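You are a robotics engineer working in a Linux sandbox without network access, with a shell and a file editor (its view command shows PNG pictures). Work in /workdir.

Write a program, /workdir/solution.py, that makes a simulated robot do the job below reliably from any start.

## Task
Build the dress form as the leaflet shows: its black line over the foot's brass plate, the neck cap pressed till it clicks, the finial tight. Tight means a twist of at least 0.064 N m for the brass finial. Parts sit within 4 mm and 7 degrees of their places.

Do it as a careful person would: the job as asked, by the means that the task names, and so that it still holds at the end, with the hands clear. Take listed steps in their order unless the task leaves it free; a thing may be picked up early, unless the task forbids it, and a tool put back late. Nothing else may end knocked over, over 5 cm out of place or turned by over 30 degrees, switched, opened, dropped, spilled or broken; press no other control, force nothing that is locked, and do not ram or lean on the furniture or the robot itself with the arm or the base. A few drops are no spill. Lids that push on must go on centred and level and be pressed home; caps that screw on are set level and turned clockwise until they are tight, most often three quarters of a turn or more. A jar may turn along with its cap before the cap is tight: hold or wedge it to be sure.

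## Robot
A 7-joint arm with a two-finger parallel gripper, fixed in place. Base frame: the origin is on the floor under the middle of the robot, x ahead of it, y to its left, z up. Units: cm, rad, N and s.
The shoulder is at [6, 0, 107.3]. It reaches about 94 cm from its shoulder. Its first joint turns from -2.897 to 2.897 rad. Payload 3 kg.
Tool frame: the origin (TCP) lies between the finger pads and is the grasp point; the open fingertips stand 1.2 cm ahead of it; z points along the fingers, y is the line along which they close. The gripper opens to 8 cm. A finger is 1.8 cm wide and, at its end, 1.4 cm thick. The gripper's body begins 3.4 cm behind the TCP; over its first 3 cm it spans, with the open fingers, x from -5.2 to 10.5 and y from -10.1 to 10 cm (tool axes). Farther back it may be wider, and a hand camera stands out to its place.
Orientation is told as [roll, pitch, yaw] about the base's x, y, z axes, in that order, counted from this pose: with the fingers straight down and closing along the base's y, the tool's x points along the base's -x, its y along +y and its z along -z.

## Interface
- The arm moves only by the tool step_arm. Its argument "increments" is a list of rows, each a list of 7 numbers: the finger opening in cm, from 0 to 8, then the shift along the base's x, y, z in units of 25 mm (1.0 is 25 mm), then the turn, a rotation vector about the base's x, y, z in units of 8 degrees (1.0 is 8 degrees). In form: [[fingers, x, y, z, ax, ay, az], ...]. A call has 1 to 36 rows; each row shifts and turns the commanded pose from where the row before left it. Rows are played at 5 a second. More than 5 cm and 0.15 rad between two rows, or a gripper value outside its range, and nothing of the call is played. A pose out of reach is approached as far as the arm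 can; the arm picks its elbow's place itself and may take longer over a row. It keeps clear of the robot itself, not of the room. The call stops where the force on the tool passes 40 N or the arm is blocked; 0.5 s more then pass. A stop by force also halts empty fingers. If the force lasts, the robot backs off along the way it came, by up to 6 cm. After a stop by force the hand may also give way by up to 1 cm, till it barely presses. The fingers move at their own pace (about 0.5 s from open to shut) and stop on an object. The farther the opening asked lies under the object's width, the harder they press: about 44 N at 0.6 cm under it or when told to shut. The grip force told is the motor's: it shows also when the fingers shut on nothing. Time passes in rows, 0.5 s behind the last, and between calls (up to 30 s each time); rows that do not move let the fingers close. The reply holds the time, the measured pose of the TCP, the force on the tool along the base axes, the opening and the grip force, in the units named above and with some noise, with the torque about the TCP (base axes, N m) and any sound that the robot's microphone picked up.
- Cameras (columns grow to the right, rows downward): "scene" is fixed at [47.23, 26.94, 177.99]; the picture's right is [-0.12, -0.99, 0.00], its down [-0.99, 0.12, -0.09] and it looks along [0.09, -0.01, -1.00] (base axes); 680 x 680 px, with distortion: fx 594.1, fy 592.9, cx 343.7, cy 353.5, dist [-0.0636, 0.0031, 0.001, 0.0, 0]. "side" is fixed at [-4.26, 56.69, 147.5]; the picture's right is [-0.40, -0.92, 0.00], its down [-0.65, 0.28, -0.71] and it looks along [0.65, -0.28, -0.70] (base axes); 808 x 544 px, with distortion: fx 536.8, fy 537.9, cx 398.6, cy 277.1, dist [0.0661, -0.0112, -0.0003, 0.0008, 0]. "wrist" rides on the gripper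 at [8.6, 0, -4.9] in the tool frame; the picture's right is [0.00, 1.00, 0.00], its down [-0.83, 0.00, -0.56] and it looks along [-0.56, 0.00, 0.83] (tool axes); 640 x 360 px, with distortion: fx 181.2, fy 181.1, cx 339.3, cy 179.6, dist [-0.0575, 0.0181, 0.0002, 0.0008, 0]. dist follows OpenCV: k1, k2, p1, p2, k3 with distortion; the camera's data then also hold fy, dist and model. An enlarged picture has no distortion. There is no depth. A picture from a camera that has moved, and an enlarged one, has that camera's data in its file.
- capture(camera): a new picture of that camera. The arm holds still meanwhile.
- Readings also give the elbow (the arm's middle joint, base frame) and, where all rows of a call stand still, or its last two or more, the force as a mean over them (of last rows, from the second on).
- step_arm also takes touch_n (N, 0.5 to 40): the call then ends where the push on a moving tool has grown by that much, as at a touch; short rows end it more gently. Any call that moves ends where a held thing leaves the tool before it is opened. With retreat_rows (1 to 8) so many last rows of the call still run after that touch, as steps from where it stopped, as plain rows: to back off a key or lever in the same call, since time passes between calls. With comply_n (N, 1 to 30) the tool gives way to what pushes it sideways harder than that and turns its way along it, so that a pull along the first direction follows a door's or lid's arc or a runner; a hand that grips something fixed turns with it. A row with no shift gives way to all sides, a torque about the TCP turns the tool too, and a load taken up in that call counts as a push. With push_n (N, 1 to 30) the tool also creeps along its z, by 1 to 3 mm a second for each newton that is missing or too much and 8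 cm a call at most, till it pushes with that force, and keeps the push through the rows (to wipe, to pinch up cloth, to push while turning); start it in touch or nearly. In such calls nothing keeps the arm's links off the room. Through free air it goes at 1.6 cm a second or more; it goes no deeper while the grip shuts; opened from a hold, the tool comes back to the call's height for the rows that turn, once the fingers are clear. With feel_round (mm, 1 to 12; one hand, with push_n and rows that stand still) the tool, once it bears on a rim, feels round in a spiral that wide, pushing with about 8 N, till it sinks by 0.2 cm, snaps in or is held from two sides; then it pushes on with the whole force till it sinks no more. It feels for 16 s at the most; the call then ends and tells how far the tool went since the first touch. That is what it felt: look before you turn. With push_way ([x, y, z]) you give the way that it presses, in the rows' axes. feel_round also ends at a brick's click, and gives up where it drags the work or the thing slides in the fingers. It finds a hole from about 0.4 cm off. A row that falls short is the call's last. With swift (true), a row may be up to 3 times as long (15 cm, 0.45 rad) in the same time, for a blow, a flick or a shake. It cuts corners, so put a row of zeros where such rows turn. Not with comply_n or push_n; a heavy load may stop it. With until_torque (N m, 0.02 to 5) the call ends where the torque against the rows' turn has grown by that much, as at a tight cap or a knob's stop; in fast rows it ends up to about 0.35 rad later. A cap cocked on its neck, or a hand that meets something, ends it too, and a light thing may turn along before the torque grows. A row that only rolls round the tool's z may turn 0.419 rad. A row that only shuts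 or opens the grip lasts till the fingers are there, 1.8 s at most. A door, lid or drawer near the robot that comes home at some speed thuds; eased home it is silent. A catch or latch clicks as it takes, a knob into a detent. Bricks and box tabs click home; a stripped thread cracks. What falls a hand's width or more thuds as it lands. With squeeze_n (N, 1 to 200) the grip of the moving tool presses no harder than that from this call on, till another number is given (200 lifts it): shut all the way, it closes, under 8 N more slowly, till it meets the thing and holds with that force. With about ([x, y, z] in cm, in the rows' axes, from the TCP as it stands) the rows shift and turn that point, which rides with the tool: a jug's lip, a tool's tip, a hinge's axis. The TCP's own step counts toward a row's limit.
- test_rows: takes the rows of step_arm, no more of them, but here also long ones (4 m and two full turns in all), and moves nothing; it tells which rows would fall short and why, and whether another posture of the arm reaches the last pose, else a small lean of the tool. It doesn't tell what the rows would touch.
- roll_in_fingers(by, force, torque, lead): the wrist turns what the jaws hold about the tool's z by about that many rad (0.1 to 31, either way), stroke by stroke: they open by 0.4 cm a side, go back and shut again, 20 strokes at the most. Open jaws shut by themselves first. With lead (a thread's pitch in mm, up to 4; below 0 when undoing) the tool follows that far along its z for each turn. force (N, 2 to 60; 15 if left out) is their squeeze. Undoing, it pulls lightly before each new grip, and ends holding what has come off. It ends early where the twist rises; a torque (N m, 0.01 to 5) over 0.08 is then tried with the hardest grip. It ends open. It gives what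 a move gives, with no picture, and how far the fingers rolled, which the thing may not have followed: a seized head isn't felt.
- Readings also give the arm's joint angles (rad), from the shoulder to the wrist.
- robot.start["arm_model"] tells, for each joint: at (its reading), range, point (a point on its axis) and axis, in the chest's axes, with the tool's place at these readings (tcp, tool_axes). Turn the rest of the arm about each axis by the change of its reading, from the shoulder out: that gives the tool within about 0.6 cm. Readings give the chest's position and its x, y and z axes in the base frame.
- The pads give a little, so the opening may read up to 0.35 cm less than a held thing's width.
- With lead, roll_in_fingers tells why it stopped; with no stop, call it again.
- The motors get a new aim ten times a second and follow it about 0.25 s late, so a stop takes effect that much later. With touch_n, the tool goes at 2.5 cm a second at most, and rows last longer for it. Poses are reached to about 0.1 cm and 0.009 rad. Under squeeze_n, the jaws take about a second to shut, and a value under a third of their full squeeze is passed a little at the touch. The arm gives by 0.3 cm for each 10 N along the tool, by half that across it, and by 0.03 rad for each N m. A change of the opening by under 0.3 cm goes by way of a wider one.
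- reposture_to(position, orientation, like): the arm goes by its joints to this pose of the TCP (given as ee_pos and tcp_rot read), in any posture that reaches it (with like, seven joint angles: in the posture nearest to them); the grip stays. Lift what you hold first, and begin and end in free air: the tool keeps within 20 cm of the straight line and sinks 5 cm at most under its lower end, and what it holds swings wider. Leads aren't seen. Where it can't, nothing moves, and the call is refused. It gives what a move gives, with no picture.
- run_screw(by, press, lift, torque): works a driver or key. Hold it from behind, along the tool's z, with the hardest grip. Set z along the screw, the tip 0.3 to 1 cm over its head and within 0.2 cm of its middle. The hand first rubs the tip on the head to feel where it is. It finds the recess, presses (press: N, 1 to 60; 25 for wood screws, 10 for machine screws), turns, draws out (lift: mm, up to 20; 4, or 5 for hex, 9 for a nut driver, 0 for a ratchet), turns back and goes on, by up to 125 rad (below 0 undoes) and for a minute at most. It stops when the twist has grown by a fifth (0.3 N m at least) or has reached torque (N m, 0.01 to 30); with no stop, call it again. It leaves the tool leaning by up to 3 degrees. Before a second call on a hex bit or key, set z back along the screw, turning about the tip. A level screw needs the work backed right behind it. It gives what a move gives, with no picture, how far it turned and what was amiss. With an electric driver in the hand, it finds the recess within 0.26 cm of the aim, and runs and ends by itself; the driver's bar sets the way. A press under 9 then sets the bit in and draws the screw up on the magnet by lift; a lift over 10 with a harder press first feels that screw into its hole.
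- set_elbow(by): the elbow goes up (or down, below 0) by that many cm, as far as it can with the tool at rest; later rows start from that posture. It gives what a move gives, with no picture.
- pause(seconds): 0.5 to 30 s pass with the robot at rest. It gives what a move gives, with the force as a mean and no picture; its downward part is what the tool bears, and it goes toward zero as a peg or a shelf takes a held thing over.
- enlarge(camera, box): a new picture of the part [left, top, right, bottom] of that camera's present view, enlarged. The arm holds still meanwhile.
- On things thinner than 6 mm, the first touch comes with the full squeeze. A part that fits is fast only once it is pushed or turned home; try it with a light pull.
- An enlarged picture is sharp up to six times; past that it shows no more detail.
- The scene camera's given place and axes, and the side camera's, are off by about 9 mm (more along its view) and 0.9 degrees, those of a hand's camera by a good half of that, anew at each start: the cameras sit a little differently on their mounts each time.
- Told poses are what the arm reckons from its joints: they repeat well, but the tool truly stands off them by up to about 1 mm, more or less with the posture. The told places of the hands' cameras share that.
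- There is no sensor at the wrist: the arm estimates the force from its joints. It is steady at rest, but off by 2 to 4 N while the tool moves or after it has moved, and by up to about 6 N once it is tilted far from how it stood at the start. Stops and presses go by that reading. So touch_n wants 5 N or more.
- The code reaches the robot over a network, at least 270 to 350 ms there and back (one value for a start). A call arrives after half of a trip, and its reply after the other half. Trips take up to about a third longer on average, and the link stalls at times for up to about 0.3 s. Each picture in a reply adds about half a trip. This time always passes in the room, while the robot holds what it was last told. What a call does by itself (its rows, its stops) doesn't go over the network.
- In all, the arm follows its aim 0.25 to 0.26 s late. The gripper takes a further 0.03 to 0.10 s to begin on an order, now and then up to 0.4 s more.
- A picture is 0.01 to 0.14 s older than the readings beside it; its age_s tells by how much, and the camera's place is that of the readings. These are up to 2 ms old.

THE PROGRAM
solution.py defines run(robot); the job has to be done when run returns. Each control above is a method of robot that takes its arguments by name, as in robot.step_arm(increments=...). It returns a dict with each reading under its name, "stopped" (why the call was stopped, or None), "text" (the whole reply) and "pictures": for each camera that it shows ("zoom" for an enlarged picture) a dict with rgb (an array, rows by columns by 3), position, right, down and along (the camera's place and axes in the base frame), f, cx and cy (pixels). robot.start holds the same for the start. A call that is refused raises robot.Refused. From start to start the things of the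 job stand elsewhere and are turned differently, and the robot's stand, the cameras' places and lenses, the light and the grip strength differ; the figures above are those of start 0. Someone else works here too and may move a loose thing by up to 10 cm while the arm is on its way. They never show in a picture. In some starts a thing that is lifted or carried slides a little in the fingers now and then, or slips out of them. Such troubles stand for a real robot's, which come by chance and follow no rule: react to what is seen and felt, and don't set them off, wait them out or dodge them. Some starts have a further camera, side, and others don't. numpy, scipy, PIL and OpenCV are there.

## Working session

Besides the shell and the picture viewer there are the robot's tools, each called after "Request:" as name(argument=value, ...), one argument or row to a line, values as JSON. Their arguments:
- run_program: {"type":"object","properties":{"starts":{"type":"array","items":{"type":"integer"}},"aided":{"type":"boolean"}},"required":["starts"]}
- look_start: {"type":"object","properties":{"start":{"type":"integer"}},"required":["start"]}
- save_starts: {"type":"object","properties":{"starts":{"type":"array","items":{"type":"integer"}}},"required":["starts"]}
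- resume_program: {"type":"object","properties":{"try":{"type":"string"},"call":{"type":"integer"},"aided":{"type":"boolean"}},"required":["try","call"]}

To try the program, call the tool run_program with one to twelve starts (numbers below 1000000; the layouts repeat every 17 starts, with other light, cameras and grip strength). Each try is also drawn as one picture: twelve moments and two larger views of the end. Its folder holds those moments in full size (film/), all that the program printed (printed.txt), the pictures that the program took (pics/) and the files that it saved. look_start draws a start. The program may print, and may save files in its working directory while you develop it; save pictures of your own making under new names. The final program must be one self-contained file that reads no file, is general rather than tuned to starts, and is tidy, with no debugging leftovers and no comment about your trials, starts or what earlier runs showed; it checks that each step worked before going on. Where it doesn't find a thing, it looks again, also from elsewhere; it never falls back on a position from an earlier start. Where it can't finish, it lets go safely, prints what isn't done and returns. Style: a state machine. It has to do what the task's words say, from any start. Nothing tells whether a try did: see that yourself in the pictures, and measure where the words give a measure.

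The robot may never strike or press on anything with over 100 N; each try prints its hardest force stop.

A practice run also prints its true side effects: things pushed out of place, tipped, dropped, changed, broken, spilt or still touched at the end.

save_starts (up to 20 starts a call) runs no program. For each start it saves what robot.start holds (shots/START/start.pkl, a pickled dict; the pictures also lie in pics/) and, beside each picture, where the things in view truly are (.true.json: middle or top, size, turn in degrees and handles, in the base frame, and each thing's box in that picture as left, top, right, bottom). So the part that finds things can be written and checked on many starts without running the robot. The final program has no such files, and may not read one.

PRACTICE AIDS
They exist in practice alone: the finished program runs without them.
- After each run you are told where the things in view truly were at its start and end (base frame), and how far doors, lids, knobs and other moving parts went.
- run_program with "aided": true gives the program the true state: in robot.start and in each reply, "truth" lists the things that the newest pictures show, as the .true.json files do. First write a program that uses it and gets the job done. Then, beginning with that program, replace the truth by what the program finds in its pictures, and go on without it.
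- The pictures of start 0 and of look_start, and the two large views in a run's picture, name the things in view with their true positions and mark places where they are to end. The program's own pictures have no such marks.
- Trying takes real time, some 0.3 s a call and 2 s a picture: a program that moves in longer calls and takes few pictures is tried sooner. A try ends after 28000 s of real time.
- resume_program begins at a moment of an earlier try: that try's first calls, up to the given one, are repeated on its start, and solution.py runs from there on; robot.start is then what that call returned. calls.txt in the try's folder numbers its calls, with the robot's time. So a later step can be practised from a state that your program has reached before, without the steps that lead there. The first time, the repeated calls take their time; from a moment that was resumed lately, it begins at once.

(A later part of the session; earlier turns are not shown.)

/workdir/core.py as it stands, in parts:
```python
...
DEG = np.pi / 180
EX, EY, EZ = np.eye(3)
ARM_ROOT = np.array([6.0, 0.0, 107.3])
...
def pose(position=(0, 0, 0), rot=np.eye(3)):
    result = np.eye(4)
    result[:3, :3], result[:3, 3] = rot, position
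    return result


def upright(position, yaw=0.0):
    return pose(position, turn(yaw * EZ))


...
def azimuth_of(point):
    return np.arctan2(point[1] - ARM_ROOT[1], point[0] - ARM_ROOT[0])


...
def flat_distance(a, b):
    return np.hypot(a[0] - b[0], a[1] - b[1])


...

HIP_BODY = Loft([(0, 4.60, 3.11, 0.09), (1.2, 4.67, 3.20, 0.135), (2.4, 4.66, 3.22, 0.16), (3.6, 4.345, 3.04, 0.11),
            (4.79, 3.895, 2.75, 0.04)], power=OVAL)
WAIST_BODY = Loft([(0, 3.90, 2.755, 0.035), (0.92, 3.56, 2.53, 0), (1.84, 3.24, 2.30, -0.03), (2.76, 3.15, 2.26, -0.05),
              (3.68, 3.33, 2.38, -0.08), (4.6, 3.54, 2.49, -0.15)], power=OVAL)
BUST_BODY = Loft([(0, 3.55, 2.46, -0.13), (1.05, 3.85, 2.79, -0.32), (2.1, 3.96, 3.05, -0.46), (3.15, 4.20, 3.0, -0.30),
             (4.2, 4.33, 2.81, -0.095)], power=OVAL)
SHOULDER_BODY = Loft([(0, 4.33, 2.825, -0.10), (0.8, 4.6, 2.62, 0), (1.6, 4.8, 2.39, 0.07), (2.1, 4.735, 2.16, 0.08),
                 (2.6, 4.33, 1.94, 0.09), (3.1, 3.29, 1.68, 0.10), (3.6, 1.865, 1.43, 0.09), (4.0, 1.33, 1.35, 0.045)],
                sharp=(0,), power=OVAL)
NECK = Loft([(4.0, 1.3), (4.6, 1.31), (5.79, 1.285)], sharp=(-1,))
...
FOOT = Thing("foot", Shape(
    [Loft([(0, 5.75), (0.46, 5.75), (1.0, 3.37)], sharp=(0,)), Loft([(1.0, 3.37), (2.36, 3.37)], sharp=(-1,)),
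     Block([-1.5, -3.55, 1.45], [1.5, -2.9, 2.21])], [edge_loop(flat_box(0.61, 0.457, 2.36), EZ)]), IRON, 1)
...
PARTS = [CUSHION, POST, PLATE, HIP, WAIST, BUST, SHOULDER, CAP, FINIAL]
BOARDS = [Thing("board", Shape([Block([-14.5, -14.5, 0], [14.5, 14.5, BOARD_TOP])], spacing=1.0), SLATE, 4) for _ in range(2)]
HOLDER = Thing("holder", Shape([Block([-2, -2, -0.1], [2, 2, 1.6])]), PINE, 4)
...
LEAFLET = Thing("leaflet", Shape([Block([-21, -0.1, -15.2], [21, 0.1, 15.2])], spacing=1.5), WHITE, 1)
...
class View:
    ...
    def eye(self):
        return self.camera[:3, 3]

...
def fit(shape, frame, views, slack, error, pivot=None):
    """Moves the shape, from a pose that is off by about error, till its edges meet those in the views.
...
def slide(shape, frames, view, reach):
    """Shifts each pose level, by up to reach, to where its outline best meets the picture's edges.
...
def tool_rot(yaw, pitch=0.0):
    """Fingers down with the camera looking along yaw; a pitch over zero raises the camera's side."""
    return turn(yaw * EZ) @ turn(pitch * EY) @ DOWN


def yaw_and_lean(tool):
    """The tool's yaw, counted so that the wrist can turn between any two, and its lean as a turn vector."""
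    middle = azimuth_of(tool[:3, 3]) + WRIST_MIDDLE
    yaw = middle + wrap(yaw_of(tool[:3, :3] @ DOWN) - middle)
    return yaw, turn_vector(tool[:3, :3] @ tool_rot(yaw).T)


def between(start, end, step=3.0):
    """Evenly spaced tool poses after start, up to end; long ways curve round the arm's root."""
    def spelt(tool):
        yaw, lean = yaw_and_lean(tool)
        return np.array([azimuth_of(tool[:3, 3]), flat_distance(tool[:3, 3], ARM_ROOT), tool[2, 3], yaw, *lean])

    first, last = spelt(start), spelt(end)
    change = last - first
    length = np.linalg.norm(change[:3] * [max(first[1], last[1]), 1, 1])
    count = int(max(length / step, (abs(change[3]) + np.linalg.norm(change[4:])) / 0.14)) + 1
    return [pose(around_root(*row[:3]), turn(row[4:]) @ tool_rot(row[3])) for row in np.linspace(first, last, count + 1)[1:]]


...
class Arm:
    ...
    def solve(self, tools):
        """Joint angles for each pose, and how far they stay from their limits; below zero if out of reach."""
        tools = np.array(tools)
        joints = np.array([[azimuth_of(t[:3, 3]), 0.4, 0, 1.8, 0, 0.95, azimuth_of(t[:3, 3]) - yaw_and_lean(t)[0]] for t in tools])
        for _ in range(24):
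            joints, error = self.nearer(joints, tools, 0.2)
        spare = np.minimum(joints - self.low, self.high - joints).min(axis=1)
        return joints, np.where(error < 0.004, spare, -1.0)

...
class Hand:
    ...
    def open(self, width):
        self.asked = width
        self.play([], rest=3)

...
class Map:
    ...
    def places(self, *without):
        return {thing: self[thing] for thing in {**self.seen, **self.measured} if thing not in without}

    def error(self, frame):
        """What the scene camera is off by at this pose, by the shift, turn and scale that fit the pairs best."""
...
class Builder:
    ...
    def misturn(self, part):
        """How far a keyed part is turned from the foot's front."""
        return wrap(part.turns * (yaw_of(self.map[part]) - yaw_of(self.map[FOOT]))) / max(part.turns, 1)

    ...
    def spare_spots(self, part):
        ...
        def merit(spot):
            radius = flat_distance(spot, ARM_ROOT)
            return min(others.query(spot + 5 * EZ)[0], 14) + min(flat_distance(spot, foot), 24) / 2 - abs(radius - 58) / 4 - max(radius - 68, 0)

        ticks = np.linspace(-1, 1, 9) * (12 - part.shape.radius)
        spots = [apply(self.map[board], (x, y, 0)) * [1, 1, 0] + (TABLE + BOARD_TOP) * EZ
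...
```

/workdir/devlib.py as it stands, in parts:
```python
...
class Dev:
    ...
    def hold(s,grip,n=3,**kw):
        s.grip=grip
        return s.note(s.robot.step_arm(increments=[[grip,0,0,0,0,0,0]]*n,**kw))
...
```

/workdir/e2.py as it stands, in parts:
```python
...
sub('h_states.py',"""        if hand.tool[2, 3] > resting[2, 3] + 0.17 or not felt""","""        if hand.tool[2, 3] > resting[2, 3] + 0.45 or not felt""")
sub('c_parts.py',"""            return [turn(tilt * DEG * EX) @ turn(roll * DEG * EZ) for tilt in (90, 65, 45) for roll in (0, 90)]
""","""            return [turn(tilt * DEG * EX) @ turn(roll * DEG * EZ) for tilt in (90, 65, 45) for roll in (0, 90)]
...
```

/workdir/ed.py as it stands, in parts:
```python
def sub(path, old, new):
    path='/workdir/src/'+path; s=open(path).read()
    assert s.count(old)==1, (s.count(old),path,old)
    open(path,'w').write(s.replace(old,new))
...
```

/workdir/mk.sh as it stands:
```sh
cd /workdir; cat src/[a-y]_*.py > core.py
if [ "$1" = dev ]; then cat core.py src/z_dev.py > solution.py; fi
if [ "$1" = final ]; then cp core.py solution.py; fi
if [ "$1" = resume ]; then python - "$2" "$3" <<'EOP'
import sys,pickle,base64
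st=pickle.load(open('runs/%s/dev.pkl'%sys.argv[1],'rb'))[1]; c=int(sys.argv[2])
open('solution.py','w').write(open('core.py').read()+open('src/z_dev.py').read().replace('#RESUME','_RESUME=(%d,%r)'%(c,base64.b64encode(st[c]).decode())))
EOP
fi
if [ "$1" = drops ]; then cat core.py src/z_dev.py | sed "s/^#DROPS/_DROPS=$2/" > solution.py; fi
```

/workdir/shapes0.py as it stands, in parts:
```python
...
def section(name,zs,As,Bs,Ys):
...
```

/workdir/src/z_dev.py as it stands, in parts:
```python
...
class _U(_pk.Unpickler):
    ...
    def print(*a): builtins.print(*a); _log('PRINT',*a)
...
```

```bash
cd /workdir && cat src/e_find.py; sh mk.sh; python -m pyflakes core.py 2>&1 | head; awk '{print length}' core.py | sort -n | tail -5; wc core.py; python - <<'E'
import re,ast
s=open('/workdir/core.py').read(); t=ast.parse(s)
names=[n.name for n in ast.walk(t) if isinstance(n,(ast.FunctionDef,ast.ClassDef))]+[x.id for n in t.body if isinstance(n,ast.Assign) for tt in n.targets for x in ast.walk(tt) if isinstance(x,ast.Name)]
print([n for n in names if len(re.findall(r'\b%s\b'%n,s))<2])
attrs=set(re.findall(r'self\.(\w+)',s)); print([a for a in attrs if len(re.findall(r'\.%s\b'%a,s))<2])
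E
```

```text
# ---------------------------------------------------------------- finding things

CONVINCING, PLAUSIBLE = 0.68, 0.45


def edge_field(view, middle, half, zoom):
    """The edges in a square of the picture, resized: complex numbers of their strength and doubled direction."""
    shrunk = cv2.GaussianBlur(view.tones, (0, 0), 0.4 / zoom) if zoom < 0.7 else view.tones
    matrix = np.hstack([zoom * np.eye(2), (half - zoom * middle)[:, None]])
    tones = cv2.warpAffine(shrunk, matrix, (2 * half + 1, 2 * half + 1), borderMode=cv2.BORDER_REPLICATE)
    slopes = (cv2.Sobel(tones, cv2.CV_32F, 1, 0) + 1j * cv2.Sobel(tones, cv2.CV_32F, 0, 1)) / 8
    doubled = (slopes ** 2).sum(axis=-1)
    size, angle = np.sqrt(np.abs(doubled)), np.angle(doubled) / 2
    rows, columns = np.indices(size.shape, np.float32)
    beside = [cv2.remap(size, columns + k * np.cos(angle), rows + k * np.sin(angle), cv2.INTER_LINEAR) for k in (-1, 1, -3, 3)]
    sharp = np.maximum(size - np.minimum(*beside[2:]), 0) * (size >= np.maximum(*beside[:2]))
    field = doubled / (size ** 2 + 1e-12) * sharp ** 2 / (sharp ** 2 + View.FAINT ** 2)
    return cv2.GaussianBlur(np.dstack([field.real, field.imag]).astype(np.float32), (0, 0), 1.3) * 3.2


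def slide(shape, frames, view, reach):
    """Shifts each pose level, by up to reach, to where its outline best meets the picture's edges.

    Gives the scores and the shifted poses, the best first.
    """
    middles = [apply(frame, shape.middle) for frame in frames]
    centre = np.mean(middles, axis=0)
    zoom = min((20 + 4 * shape.radius) / (shape.radius * view.scale(centre)), 1.0)
    steps = int(reach * view.scale(centre) * zoom) + 1
    half = int(1.5 * shape.radius * view.scale(centre) * zoom) + steps + 4
    field = edge_field(view, view.project(centre), half, zoom)
    windows = np.lib.stride_tricks.sliding_window_view(field, (2 * steps + 1,) * 2, (0, 1))
    result = []
    for frame, middle in zip(frames, middles):
        _, pixels, across, _ = view.outline(shape, frame, 3 / zoom)
        at = np.clip(np.round((pixels - view.project(centre)) * zoom).astype(int) + half - steps, 0, len(windows) - 1)
        doubled = np.float32([across[:, 0] ** 2 - across[:, 1] ** 2, 2 * across[:, 0] * across[:, 1]]).T
        scores = np.tensordot(doubled, windows[at[:, 1], at[:, 0]], 2) / (len(at) + 10)
        row, column = np.unravel_index(scores.argmax(), scores.shape)
        place = view.ground(view.project(middle) + (np.array([column, row]) - steps) / zoom, middle[2])
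        result.append((scores.max(), shifted(frame, place - middle)))
    return sorted(result, key=lambda item: -item[0])


def leanings(thing, frame):
    """The pose leant to all sides, as on the edge of a board."""
    middle = apply(frame, thing.shape.middle)
    angles = np.array((10, 21) if thing.shape.radius > 2 else (14, 28)) * DEG
    return [twisted(frame, np.r_[0, 0, 0, angle * heading(way)], middle) for angle in angles for way in np.arange(8) * np.pi / 4]


def settle_on(thing, frames, views, reach):
    """The best fit that grows from these guesses, with its support."""
    best = [frame for _, frame in slide(thing.shape, frames, views[0], reach)[:3]]
    leant = slide(thing.shape, [lean for frame in best[:2] for lean in leanings(thing, frame)], views[0], 0.8)
    fits = [fit(thing.shape, frame, views, [0.5, 0.5, 0.5, 0.1, 0.1, 0.2], 0.3) for frame in best + [f for _, f in leant[:3]]]
    return max(((support(thing.shape, frame, views).mean(), frame) for frame in fits), key=lambda item: item[0])


class Overview:
    """Enlarged pictures of one camera, joined into a view straight down on the table around middle."""
    PER_CM, COARSE = 14, 0.5

    def __init__(self, pictures, middle, reach, camera):
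        size, eye = 2 * self.PER_CM * reach, camera[:3, 3]
        down = pose(eye, np.column_stack([-EY, -EX, -EZ]))
        f = self.PER_CM * (eye[2] - TABLE)
        cx, cy = size / 2 - self.PER_CM * (middle - eye) @ down[:3, :2]
        rays = camera[:3, :3].T @ down[:3, :3] @ np.linalg.inv([[f, 0, cx], [0, f, cy], [0, 0, 1]])
        total = np.zeros((size, size, 4), np.float32)
        for picture in pictures:
            rows, columns = picture["rgb"].shape[:2]
            weight = np.outer(np.hanning(rows), np.hanning(columns)).astype(np.float32)[..., None]
            lens = np.array([[picture["f"], 0, picture["cx"]], [0, picture["f"], picture["cy"]], [0, 0, 1]])
            total += cv2.warpPerspective(np.dstack([picture["rgb"] * weight, weight]), lens @ rays, (size, size),
                                         flags=cv2.INTER_LINEAR | cv2.WARP_INVERSE_MAP)
        rgb = (total[..., :3] / np.maximum(total[..., 3:], 1e-12)).astype(np.uint8)
        self.view = View({"rgb": rgb, "f": f, "cx": cx, "cy": cy}, down)
        half = int(size * self.COARSE / 2)
        self.field = cv2.split(edge_field(self.view, np.full(2, size / 2), half, self.COARSE))
        tones = cv2.resize(self.view.tones, self.field[0].shape, interpolation=cv2.INTER_AREA)
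        inner = tones[half // 3:-half // 3:4, half // 3:-half // 3:4].reshape(-1, 3)
        wood = (inner[:, 2] > 0.25) & (inner[:, 1] < 0.5)
        self.table = np.median(inner[wood] if wood.any() else inner, axis=0)
        self.tones = tones - self.table
        self.unclaimed, self.on_boards = np.ones_like(self.field[0]), np.zeros_like(self.field[0])

    def likeness(self, thing, tones):
        spread = np.float32([0.3, 0.07, 0.1]) + 0.15 * np.abs(thing.colour)
        return 1 / (1 + (((tones - thing.colour) / spread) ** 2).sum(axis=-1) / 2)

    def tint(self, thing, frame):
        """How well the colour where the thing would be matches the thing's."""
        points = apply(frame, thing.shape.middle + 0.8 * (thing.shape.cloud - thing.shape.middle))
        tones = self.view.sample(self.view.tones, self.view.project(points)[None])[0]
        return self.likeness(thing, np.median(tones, axis=0) - self.table)

    def paint(self, mask, shape, frame, value):
        pixels = self.view.project(apply(frame, shape.cloud)) * self.COARSE
        cv2.fillConvexPoly(mask, cv2.convexHull(pixels.astype(np.int32)), value)

    def cross_out(self, shape, frame):
        """Nothing else is sought where this shape shows."""
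        self.paint(self.unclaimed, shape, frame, 0)

    def shows(self, thing, frame):
        return settle_on(thing, [frame], [self.view], 1.0)[0] > (PLAUSIBLE + CONVINCING) / 2

    def outlined(self, thing, rot):
        """For each place, how well its edges meet the thing's outline from straight above, at the best yaw."""
        shape = HOLDER.shape if thing is POST_IN_HOLDER else thing.shape
        half = int(1.3 * shape.radius * self.PER_CM * self.COARSE) + 3
        _, pixels, across, _ = self.view.outline(shape, thing.resting(rot, self.view.eye, TABLE), 2 / self.COARSE)
        offsets, across = (pixels - self.view.centre) * self.COARSE @ [1, 1j], across @ [1, 1j]
        score = 0
        for spin in np.exp(1j * thing.yaws(rot)):
            kernel = np.zeros((2 * half + 1,) * 2, complex)
            at = np.round(offsets * spin) + half * (1 + 1j)
            np.add.at(kernel, (at.imag.astype(int), at.real.astype(int)), (across * spin) ** 2 / len(at))
            score = np.maximum(score, cv2.filter2D(self.field[0], -1, kernel.real) + cv2.filter2D(self.field[1], -1, kernel.imag))
        return score

    def spots(self, thing, orientations, count):
        """Pixels with much of the thing's colour within an outline like its own, the likeliest first."""
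        width = thing.shape.width * self.PER_CM * self.COARSE
        coloured = cv2.blur(self.likeness(thing, self.tones), (int(0.8 * width) | 1,) * 2)
        score = np.max([self.outlined(thing, rot) for rot in orientations], axis=0) * np.sqrt(coloured) * self.unclaimed
        if thing is POST_IN_HOLDER:
            score *= cv2.erode(self.on_boards, np.ones((int(width),) * 2)) + 0.2
        for _ in range(count):
            peak = cv2.minMaxLoc(score)[3]
            cv2.circle(score, peak, int(width / 2 + 1.5 * self.PER_CM * self.COARSE), 0, -1)
            yield np.array(peak) / self.COARSE

    def guesses(self, thing, orientations, count):
        """Poses of the thing in these orientations, with their scores, up to the first convincing one."""
        levels = [thing.resting(rot, (0, 0), TABLE + BOARD_TOP / 2) for rot in orientations]
        for pixel in self.spots(thing, orientations, count):
            spot = self.view.ground(pixel, TABLE + thing.shape.width / 2)
            frames = [upright([spot[0], spot[1], 0], yaw) @ level for level in levels for yaw in thing.yaws(level)]
            score, frame = settle_on(thing, frames, [self.view], 3.0)
            score *= self.tint(thing, frame) ** 0.1 * (0.85 if is_down(frame) else 1)
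            yield score, thing, frame
            if score > CONVINCING:
                return

    def locate(self, things):
        """The poses of those of the things that show, sought upright first; no two get the same place."""
        guesses, found = [], {}
        for lying, count, enough in ((False, 5, CONVINCING), (False, 14, CONVINCING), (True, 5, PLAUSIBLE)):
            for thing in things:
                if thing not in found and (thing.lying() or not lying):
                    guesses += self.guesses(thing, thing.lying() if lying else [np.eye(3)], count)
            for score, thing, frame in sorted(guesses, key=lambda guess: -guess[0]):
                pixel = np.clip(self.view.project(apply(frame, thing.shape.middle)) * self.COARSE, 0, len(self.tones) - 1)
                if score > enough and thing not in found and self.unclaimed[int(pixel[1]), int(pixel[0])]:
                    found[thing] = frame
                    self.cross_out(thing.shape, frame)
        return found

    def boards(self):
        frames = []
        for pixel in self.spots(BOARDS[0], [np.eye(3)], 6):
            guesses = [upright(self.view.ground(pixel, TABLE), yaw) for yaw in BOARDS[0].yaws(np.eye(3))]
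            frame = slide(BOARDS[0].shape, guesses, self.view, 3.0)[0][1]
            frame = fit(BOARDS[0].shape, frame, [self.view], [2, 2, 0.01, 0.001, 0.001, 0.1], 0.6)
            if support(BOARDS[0].shape, frame, [self.view], 0.2)[0] > 0.4:
                self.paint(self.on_boards, BOARDS[0].shape, frame, 1)
                frames.append(frame)
            if len(frames) == len(BOARDS):
                break
        return dict(zip(BOARDS, frames))

    def leaflet(self):
        """The leaflet covers what is white and near print; it faces the robot, more or less."""
        span = int(7 * self.PER_CM * self.COARSE)
        white = (self.tones[..., 0] > -0.25) & (self.tones[..., 2] < -0.2)
        ink = np.hypot(*self.field) * (cv2.blur(np.float32(white), (span // 2,) * 2) > 0.5)
        printed = cv2.blur(np.float32(white), (span // 4,) * 2) * np.minimum(cv2.blur(ink, (span, span)) / 0.14, 1) ** 2
        printed = np.pad(printed[1:-1, 1:-1], 1)
        peak = cv2.minMaxLoc(cv2.blur(ink * printed, (5 * span,) * 2, borderType=cv2.BORDER_CONSTANT))[3]
        spot = self.view.ground(np.array(peak) / self.COARSE, TABLE + 12)
        face = np.array([(x, 0, z) for x in np.arange(-25, 26, 2.5) for z in np.arange(-18.75, 19, 2.5)])
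        weights = np.where(LEAFLET.shape.solids[0].contains(face, -0.01), 1.0, -1.0)
        shifts = np.array([(x, y, 0) for x in range(-20, 21, 2) for y in range(-20, 21, 2)])
        guesses = []
        for yaw in azimuth_of(spot) + np.arange(-135, -44, 3) * DEG:
            frame = LEAFLET.resting(turn(yaw * EZ) @ LEAFLET_LEAN, spot, TABLE)
            scores = self.view.sample(printed, self.view.project(apply(frame, face) + shifts[:, None]) * self.COARSE) @ weights
            guesses.append((scores.max(), shifted(frame, shifts[scores.argmax()])))
        frames = [frame for _, frame in sorted(guesses, key=lambda guess: -guess[0])[:10]]
        frame = fit(LEAFLET.shape, slide(LEAFLET.shape, frames, self.view, 5)[0][1], [self.view], [1, 1, 1, 0.02, 0.02, 0.02], 0.6)
        return {LEAFLET: frame} if support(LEAFLET.shape, frame, [self.view], 0.3)[0] > 0.6 else {}


def line_shows(thing, frame, view):
    """From 1 where a section's black line shows where this pose puts it, to -1 where it should and does not."""
    heights = np.linspace(0.3, thing.line[-1, 2] - 0.3, 16)
    points = apply(frame, np.column_stack([0 * heights, np.interp(heights, thing.line[:, 2], thing.line[:, 1]), heights]))
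    facing = unit(view.eye - points) @ -frame[:3, 1] > 0.2
    shown = facing & view.shows(view.project(points)) & ~view.hidden(points, thing.shape, frame)
    if shown.sum() < 4:
        return 0.0
    across = points[shown, None] + np.linspace(-0.6, 0.6, 25)[:, None] * frame[:3, 0]
    profile = np.median(view.sample(view.tones, view.project(across))[..., 0], axis=0)
    darkness = min(profile[:6].max(), profile[-6:].max()) - np.convolve(profile, np.ones(3) / 3, "same")[8:17].min()
    return np.clip((darkness - 0.27) / 0.15, -1, 1)


def rightway(thing, frame, views):
    """A section's pose, or the same turned front to back, as its black line tells; and how clearly it tells."""
    other = twisted(frame, np.r_[0, 0, 0, np.pi * frame[:3, 2]], apply(frame, (thing.shape.low + thing.shape.high) / 2))
    frames = [frame, fit(thing.shape, other, views, [0.5, 0.5, 0.3, 0.05, 0.05, 0.1], 0.3)]
    merits = [sum(line_shows(thing, f, view) for view in views) + 3 * support(thing.shape, f, views).mean() for f in frames]
    return frames[int(np.argmax(merits))], abs(merits[0] - merits[1])


def recognise(thing, rough, views, reach):
    """The thing's pose in close views, within reach of a rough one, with its support."""
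    middle = apply(rough, thing.shape.middle)
    frames = [twisted(rough, np.r_[0, 0, 0, spin * rough[:3, 2]], middle) for spin in thing.yaws(np.eye(3))]
    results = [settle_on(thing, frames, views, reach)]
    usual = itertools.product([np.eye(3)] + thing.lying(), (0, BOARD_TOP))
    rare = [(np.eye(3), BOARD_TOP + HOLDER.shape.high[2])] + [(rot, BOARD_TOP / 2) for rot in thing.propped()]
    for rests, doubt in ((usual, is_down(results[0][1])), (rare, False)):
        if middle[2] < TABLE + 8 and (doubt or max(score for score, _ in results) < CONVINCING):
            for rot, height in rests:
                frames = [thing.resting(turn(yaw * EZ) @ rot, middle, TABLE + height) for yaw in thing.yaws(rot)]
                results.append(settle_on(thing, frames, views, reach))
    return max(results, key=lambda item: item[0] - 0.04 * is_down(item[1]))


def in_hand(thing, expected, view):
    """A held thing's pose in the tool's frame, with its support. It can only have slid between the pads."""
    def refined(frame, error):
        frame = fit(thing.shape, frame, [view], [0.15, 0.03, 0.2, 0.012, 0.04, 0.03], error, view.tool)
        return support(thing.shape, frame, [view])[0], inverse(view.tool) @ frame

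    results = [refined(view.tool @ expected, 0.15)]
    if results[0][0] < CONVINCING:
        frames = [view.tool @ pose((x, 0, z), turn(pitch * DEG * EY)) @ expected for x, z, pitch in itertools.product(
            (-0.5, 0, 0.5), (-0.4, 0, 0.4, 0.8, 1.2), (-36, -27, -18, -9, 0, 9, 18, 27, 36))]
        frames.sort(key=lambda frame: -support(thing.shape, frame, [view], 0.15)[0])
        results += [(score - 0.03, held) for score, held in (refined(frame, 0.25) for frame in frames[:5])]
    return max(results, key=lambda item: item[0])


def plate_side(frame, views):
    """The foot's yaw that puts its brass plate where the views show most brass."""
    yaws = np.arange(0, 360, 2) * DEG
    face = [(x, y, z) for x in np.linspace(-1.4, 1.4, 9) for y, z in ((-3.55, 1.6), (-3.55, 2.05), (-3.45, 2.21))]
    points = np.array([apply(upright(frame[:3, 3], yaw), face) for yaw in yaws])
    brass = []
    for view in views:
        facing = unit(view.eye - frame[:3, 3]) @ np.array([heading(yaw - 90 * DEG) for yaw in yaws]).T > -0.1
        top = view.sample(view.tones, view.project(apply(frame, [[(x, y, 2.36) for x in (-2, 2) for y in (-2, 2)]])))
        yellow = view.sample(view.tones, view.project(points))[..., 2] - np.median(top[..., 2])
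        brass.append(facing * yellow.clip(0, 0.6).mean(axis=1))
    return yaws[np.sum(brass, axis=0).argmax()]


def find_form(parts, foot, views):
    """Where these parts of the form stand together, as the foot's pose that would put them there, with its support."""
    shape = Shape([Loft(solid.rings + [part.seat, 0, 0, 0], sharp=(), power=solid.power)
                   for part in parts for solid in part.shape.solids if solid.skin is not None])
    frames = [twisted(foot, np.r_[0, 0, 0, lean * DEG * heading(way * DEG)], foot[:3, 3])
              for lean in (3, 8, 13) for way in range(0, 360, 30)]
    fits = [fit(shape, frame, views, [1, 1, 0.3, 0.1, 0.1, 0.05], 0.8) for view in views for _, frame in slide(shape, frames, view, 10)[:3]]
    return max(((support(shape, frame, views, 0.12).mean(), frame) for frame in fits), key=lambda item: item[0])


def turned_in_form(part, places, views):
    """The pose of a part in the finished form, which may have turned about the form's axis."""
    covers = [view.covers for view in views]
    for view in views:
        view.covers = view.covers + [(other.shape, places[other]) for other in PARTS if other is not part]
    frames = [places[part] @ upright((0, 0, 0), spin * DEG) for spin in range(-28, 29, 2)]
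    frame = max(frames, key=lambda frame: support(part.shape, frame, views, 0.1, due=0.01).mean())
    frame = fit(part.shape, frame, views, [0.1, 0.1, 0.03, 0.005, 0.005, 0.1], 0.15)
    for view, before in zip(views, covers):
        view.covers = before
    return frame

python3.13: No module named pyflakes
134
136
136
140
144
  1958  12390 102384 core.py
['run', '__contains__', '__getitem__', 'seek', 'choose', 'inspect', 'plan', 'sweep', 'make_room', 'grasp', 'carry', 'put_aside', 'refind', 'verify', 'straighten', 'recover', 'give_up', 'finish']
['follow_form', 'BEYOND', 'TIGHT', 'sits', 'overview', 'guesses', 'spare_spots', 'RAY_STEPS', 'outlined', 'ring_at', 'hemmed_in', 'PATIENCE', 'tint']
```

```bash
cd /workdir && awk 'length>130 {print FILENAME":"FNR": "length": "$0}' src/[a-h]_*.py; python - <<'E'
s=open('/workdir/core.py').read().split('\n')
for i,l in enumerate(s):
    if l.startswith('# ------'): print(i+1,repr(s[i-3:i]),l[-30:],repr(s[i+1]))
import re
print([i for i in range(len(s)-3) if s[i:i+3]==['']*3], repr(s[-3:]))
E
```

```text
src/e_find.py:192: 131:         frame = fit(LEAFLET.shape, slide(LEAFLET.shape, frames, self.view, 5)[0][1], [self.view], [1, 1, 1, 0.02, 0.02, 0.02], 0.6)
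src/e_find.py:268: 140:     fits = [fit(shape, frame, views, [1, 1, 0.3, 0.1, 0.1, 0.05], 0.8) for view in views for _, frame in slide(shape, frames, view, 10)[:3]]
src/f_plan.py:9: 132: FOREARM = [(0, 7.5, 8), (0, 1, 7.5), (7, 7, 7.5), (7, 1, 7), (14, 5.5, 7.5), (14, 0.5, 7), (21, 1.5, 8.5), (28, 0, 8), (35, 0, 8.5)]
src/f_plan.py:107: 131:         step = shares * (slopes @ np.linalg.solve(slopes.transpose(0, 2, 1) @ slopes + 1e-3 * np.eye(6), error[..., None]))[..., 0]
src/f_plan.py:114: 131:         joints = np.array([[azimuth_of(t[:3, 3]), 0.4, 0, 1.8, 0, 0.95, azimuth_of(t[:3, 3]) - yaw_and_lean(t)[0]] for t in tools])
src/f_plan.py:256: 136:             tool = frame @ pose((0, 0, hold.floor + 0.13 + 1.2 * np.cos(slant) + 0.9 * np.sin(slant)), tool_rot(yaw * DEG, pitch * DEG))
src/f_plan.py:302: 134:     drawbacks = np.array([cost + 0.1 * abs(yaw_and_lean(tool)[0] - azimuth_of(tool[:3, 3])) for (cost, _), tool in zip(goals, tools)])
src/h_states.py:70: 136:             way = np.linalg.norm((tool - self.hand.tool)[:3, 3]) / 30 + abs(yaw_and_lean(tool)[0] - yaw_and_lean(self.hand.tool)[0]) / 4
src/h_states.py:115: 133:         self.map.measured.update({part: frame @ upright(part.seat * EZ, self.misturn(part)) for part in filter(self.on_form, PARTS)})
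src/h_states.py:141: 133:         tiles = [self.hand.enlarge([left, top, left + 160, top + 90]) for left, top in itertools.product((190, 330), (60, 135, 210))]
src/h_states.py:196: 144:             return min(others.query(spot + 5 * EZ)[0], 14) + min(flat_distance(spot, foot), 24) / 2 - abs(radius - 58) / 4 - max(radius - 68, 0)
src/h_states.py:285: 131:         for thing, frame in [*self.map.places(FOOT, HOLDER, *BOARDS).items(), *((self.part, frame) for frame in self.false_finds)]:
src/h_states.py:404: 134:         """Has what is in the hand's way put aside: a neighbour, or as little of the form as will do. The cap stays on its section."""
src/h_states.py:536: 133:         """Leads the form upright by its top. Tightening winds up the play of all joints; dying swings leave each near its middle."""
24 ['ARM_ROOT = np.array([6.0, 0.0, 107.3])', '', ''] ------------------------ poses ''
103 ['    return np.hypot(a[0] - b[0], a[1] - b[1])', '', ''] ----------------------- solids ''
245 ['        found += [s.horizon(eye) for s in self.solids if s.skin is not None]', '        return np.concatenate([f[0] for f in found]), np.concatenate([f[1] for f in found])', ''] -------------------- the parts "# Each part's frame lies in its underside, on the form's axis, with x along the oval and the front at -y."
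400 ['PROUD = {CAP: 0.2, FINIAL: 0.6}', '', ''] --- fitting shapes to pictures ''
572 ['            view.camera = view.tool @ mount', '    return frame, mount', ''] --------------- finding things ''
856 ['    return frame', '', ''] --------- the arm and the room ''
1218 ['                return way, tools[costs.argmin()]', '    return None, None', ''] --------------------- the hand ''
1372 ['        self.measured.pop(thing, None)', '', ''] ------------ the state machine ''
[] ['    while state is not State.END:', '        state = builder.step(state)', '']
```

```bash
cd /workdir && python - <<'E'
from ed import *
import glob
sub('e_find.py','''        frame = fit(LEAFLET.shape, slide(LEAFLET.shape, frames, self.view, 5)[0][1], [self.view], [1, 1, 1, 0.02, 0.02, 0.02], 0.6)
''','''        frame = slide(LEAFLET.shape, frames, self.view, 5)[0][1]
        frame = fit(LEAFLET.shape, frame, [self.view], [1, 1, 1, 0.02, 0.02, 0.02], 0.6)
''')
sub('e_find.py','''0.05], 0.8) for view in views for _, frame in slide(shape, frames, view, 10)[:3]]''','''0.05], 0.8)
            for view in views for _, frame in slide(shape, frames, view, 10)[:3]]''')
sub('f_plan.py','''FOREARM = [(0, 7.5, 8), (0, 1, 7.5), (7, 7, 7.5), (7, 1, 7), (14, 5.5, 7.5), (14, 0.5, 7), (21, 1.5, 8.5), (28, 0, 8), (35, 0, 8.5)]
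''','''FOREARM = [(0, 7.5, 8), (0, 1, 7.5), (7, 7, 7.5), (7, 1, 7), (14, 5.5, 7.5), (14, 0.5, 7),
           (21, 1.5, 8.5), (28, 0, 8), (35, 0, 8.5)]
''')
sub('f_plan.py','''        step = shares * (slopes @ np.linalg.solve(slopes.transpose(0, 2, 1) @ slopes + 1e-3 * np.eye(6), error[..., None]))[..., 0]
''','''        damped = slopes.transpose(0, 2, 1) @ slopes + 1e-3 * np.eye(6)
        step = shares * (slopes @ np.linalg.solve(damped, error[..., None]))[..., 0]
''')
sub('f_plan.py','''        tools = np.array(tools)
        joints = np.array([[azimuth_of(t[:3, 3]), 0.4, 0, 1.8, 0, 0.95, azimuth_of(t[:3, 3]) - yaw_and_lean(t)[0]] for t in tools])
''','''        tools = np.array(tools)
        joints = np.array([[azimuth_of(tool[:3, 3]), 0.4, 0, 1.8, 0, 0.95, -wrist_turn(tool)] for tool in tools])
''')
sub('f_plan.py','''def between(start, end, step=3.0):''','''def wrist_turn(tool):
    """The tool's yaw, counted from the way in which the arm points."""
    return yaw_and_lean(tool)[0] - azimuth_of(tool[:3, 3])


def between(start, end, step=3.0):''')
sub('f_plan.py','''            tool = frame @ pose((0, 0, hold.floor + 0.13 + 1.2 * np.cos(slant) + 0.9 * np.sin(slant)), tool_rot(yaw * DEG, pitch * DEG))
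''','''            height = hold.floor + 0.13 + 1.2 * np.cos(slant) + 0.9 * np.sin(slant)
            tool = frame @ pose(height * EZ, tool_rot(yaw * DEG, pitch * DEG))
''')
sub('f_plan.py','''cost + 0.1 * abs(yaw_and_lean(tool)[0] - azimuth_of(tool[:3, 3])) for''','''cost + 0.1 * abs(wrist_turn(tool)) for''')
sub('h_states.py','''            way = np.linalg.norm((tool - self.hand.tool)[:3, 3]) / 30 + abs(yaw_and_lean(tool)[0] - yaw_and_lean(self.hand.tool)[0]) / 4
''','''            way = np.linalg.norm((tool - self.hand.tool)[:3, 3]) / 30
            way += abs(yaw_and_lean(tool)[0] - yaw_and_lean(self.hand.tool)[0]) / 4
''')
sub('h_states.py','''        self.map.measured.update({part: frame @ upright(part.seat * EZ, self.misturn(part)) for part in filter(self.on_form, PARTS)})
''','''        self.map.measured.update({part: frame @ upright(part.seat * EZ, self.misturn(part))
                                  for part in filter(self.on_form, PARTS)})
''')
sub('h_states.py','''top + 90]) for left, top in itertools.product((190, 330), (60, 135, 210))]''','''top + 90])
                 for left, top in itertools.product((190, 330), (60, 135, 210))]''')
sub('h_states.py','''            radius = flat_distance(spot, ARM_ROOT)
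            return min(others.query(spot + 5 * EZ)[0], 14) + min(flat_distance(spot, foot), 24) / 2 - abs(radius - 58) / 4 - max(radius - 68, 0)
''','''            radius = flat_distance(spot, ARM_ROOT)
            room = min(others.query(spot + 5 * EZ)[0], 14) + min(flat_distance(spot, foot), 24) / 2
            return room - abs(radius - 58) / 4 - max(radius - 68, 0)
''')
sub('h_states.py','''        for thing, frame in [*self.map.places(FOOT, HOLDER, *BOARDS).items(), *((self.part, frame) for frame in self.false_finds)]:
''','''        ruled_out = [(self.part, frame) for frame in self.false_finds]
        for thing, frame in [*self.map.places(FOOT, HOLDER, *BOARDS).items(), *ruled_out]:
''')
sub('h_states.py','''        """Has what is in the hand's way put aside: a neighbour, or as little of the form as will do. The cap stays on its section."""
''','''        """Has what is in the hand's way put aside: a neighbour, or as little of the form as will do.

        A cap that is on its section stays on it.
        """
''')
sub('h_states.py','''        """Leads the form upright by its top. Tightening winds up the play of all joints; dying swings leave each near its middle."""
''','''        """Leads the form upright by its top.

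        Tightening the finial winds up the play of all joints; dying swings leave each of them near its middle.
        """
''')
sub('c_parts.py','''(2.76, 3.15, 2.26, -0.05),
              (3.68''','''(2.76, 3.15, 2.26, -0.05),
                   (3.68''')
sub('c_parts.py','''(3.6, 4.345, 3.04, 0.11),
            (4.79''','''(3.6, 4.345, 3.04, 0.11),
                 (4.79''')
sub('c_parts.py','''(3.15, 4.20, 3.0, -0.30),
             (4.2''','''(3.15, 4.20, 3.0, -0.30),
                  (4.2''')
sub('c_parts.py','''(2.1, 4.735, 2.16, 0.08),
                 (2.6, 4.33, 1.94, 0.09), (3.1, 3.29, 1.68, 0.10), (3.6, 1.865, 1.43, 0.09), (4.0, 1.33, 1.35, 0.045)],
                sharp''','''(2.1, 4.735, 2.16, 0.08),
                      (2.6, 4.33, 1.94, 0.09), (3.1, 3.29, 1.68, 0.10), (3.6, 1.865, 1.43, 0.09), (4.0, 1.33, 1.35, 0.045)],
                     sharp''')
for f in sorted(glob.glob('src/[a-h]_*.py')):
    s=open(f).read().strip('\n')+'\n'
    open(f,'w').write(s if 'a_head' in f else '\n\n'+s)
E
sh mk.sh dev; awk 'length>130' core.py | wc -l; cat t37.py; timeout 550 python t37.py 029_start313 029_start320 2>&1 | tail -30
```

```text
0
# replays stored PLAN states (needs the log: a PLAN is followed by a GRASP at the same call)
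from rep import *
import sys,re,time
for run in sys.argv[1:]:
    V,st,_=pickle.load(open('runs/%s/dev.pkl'%run,'rb')); out=[]
    for c in sorted(st):
        b,name,qs=restore(run,c)
        if name in('GRASP','PLAN') or (name=='INSPECT' and c==159):
            r=b.plan(); out.append('%s:%s%s'%(b.part.name[:3],r.name[0],'%.0f'%(b.grip.pitch/DEG) if b.grip else ''))
    print(run,*out)
029_start313 pin:G-0 pos:G0 ova:G-0 hip:G-0 wai:G-0 wai:G-0 bus:G-0 sho:G-0 nec:G-0 fin:G0
029_start320 pin:G0 pos:G-0 ova:G0 ova:G0 hip:G-0 wai:G-12 bus:G12 sho:G-0 nec:G-0 nec:G-0 fin:G-0
```

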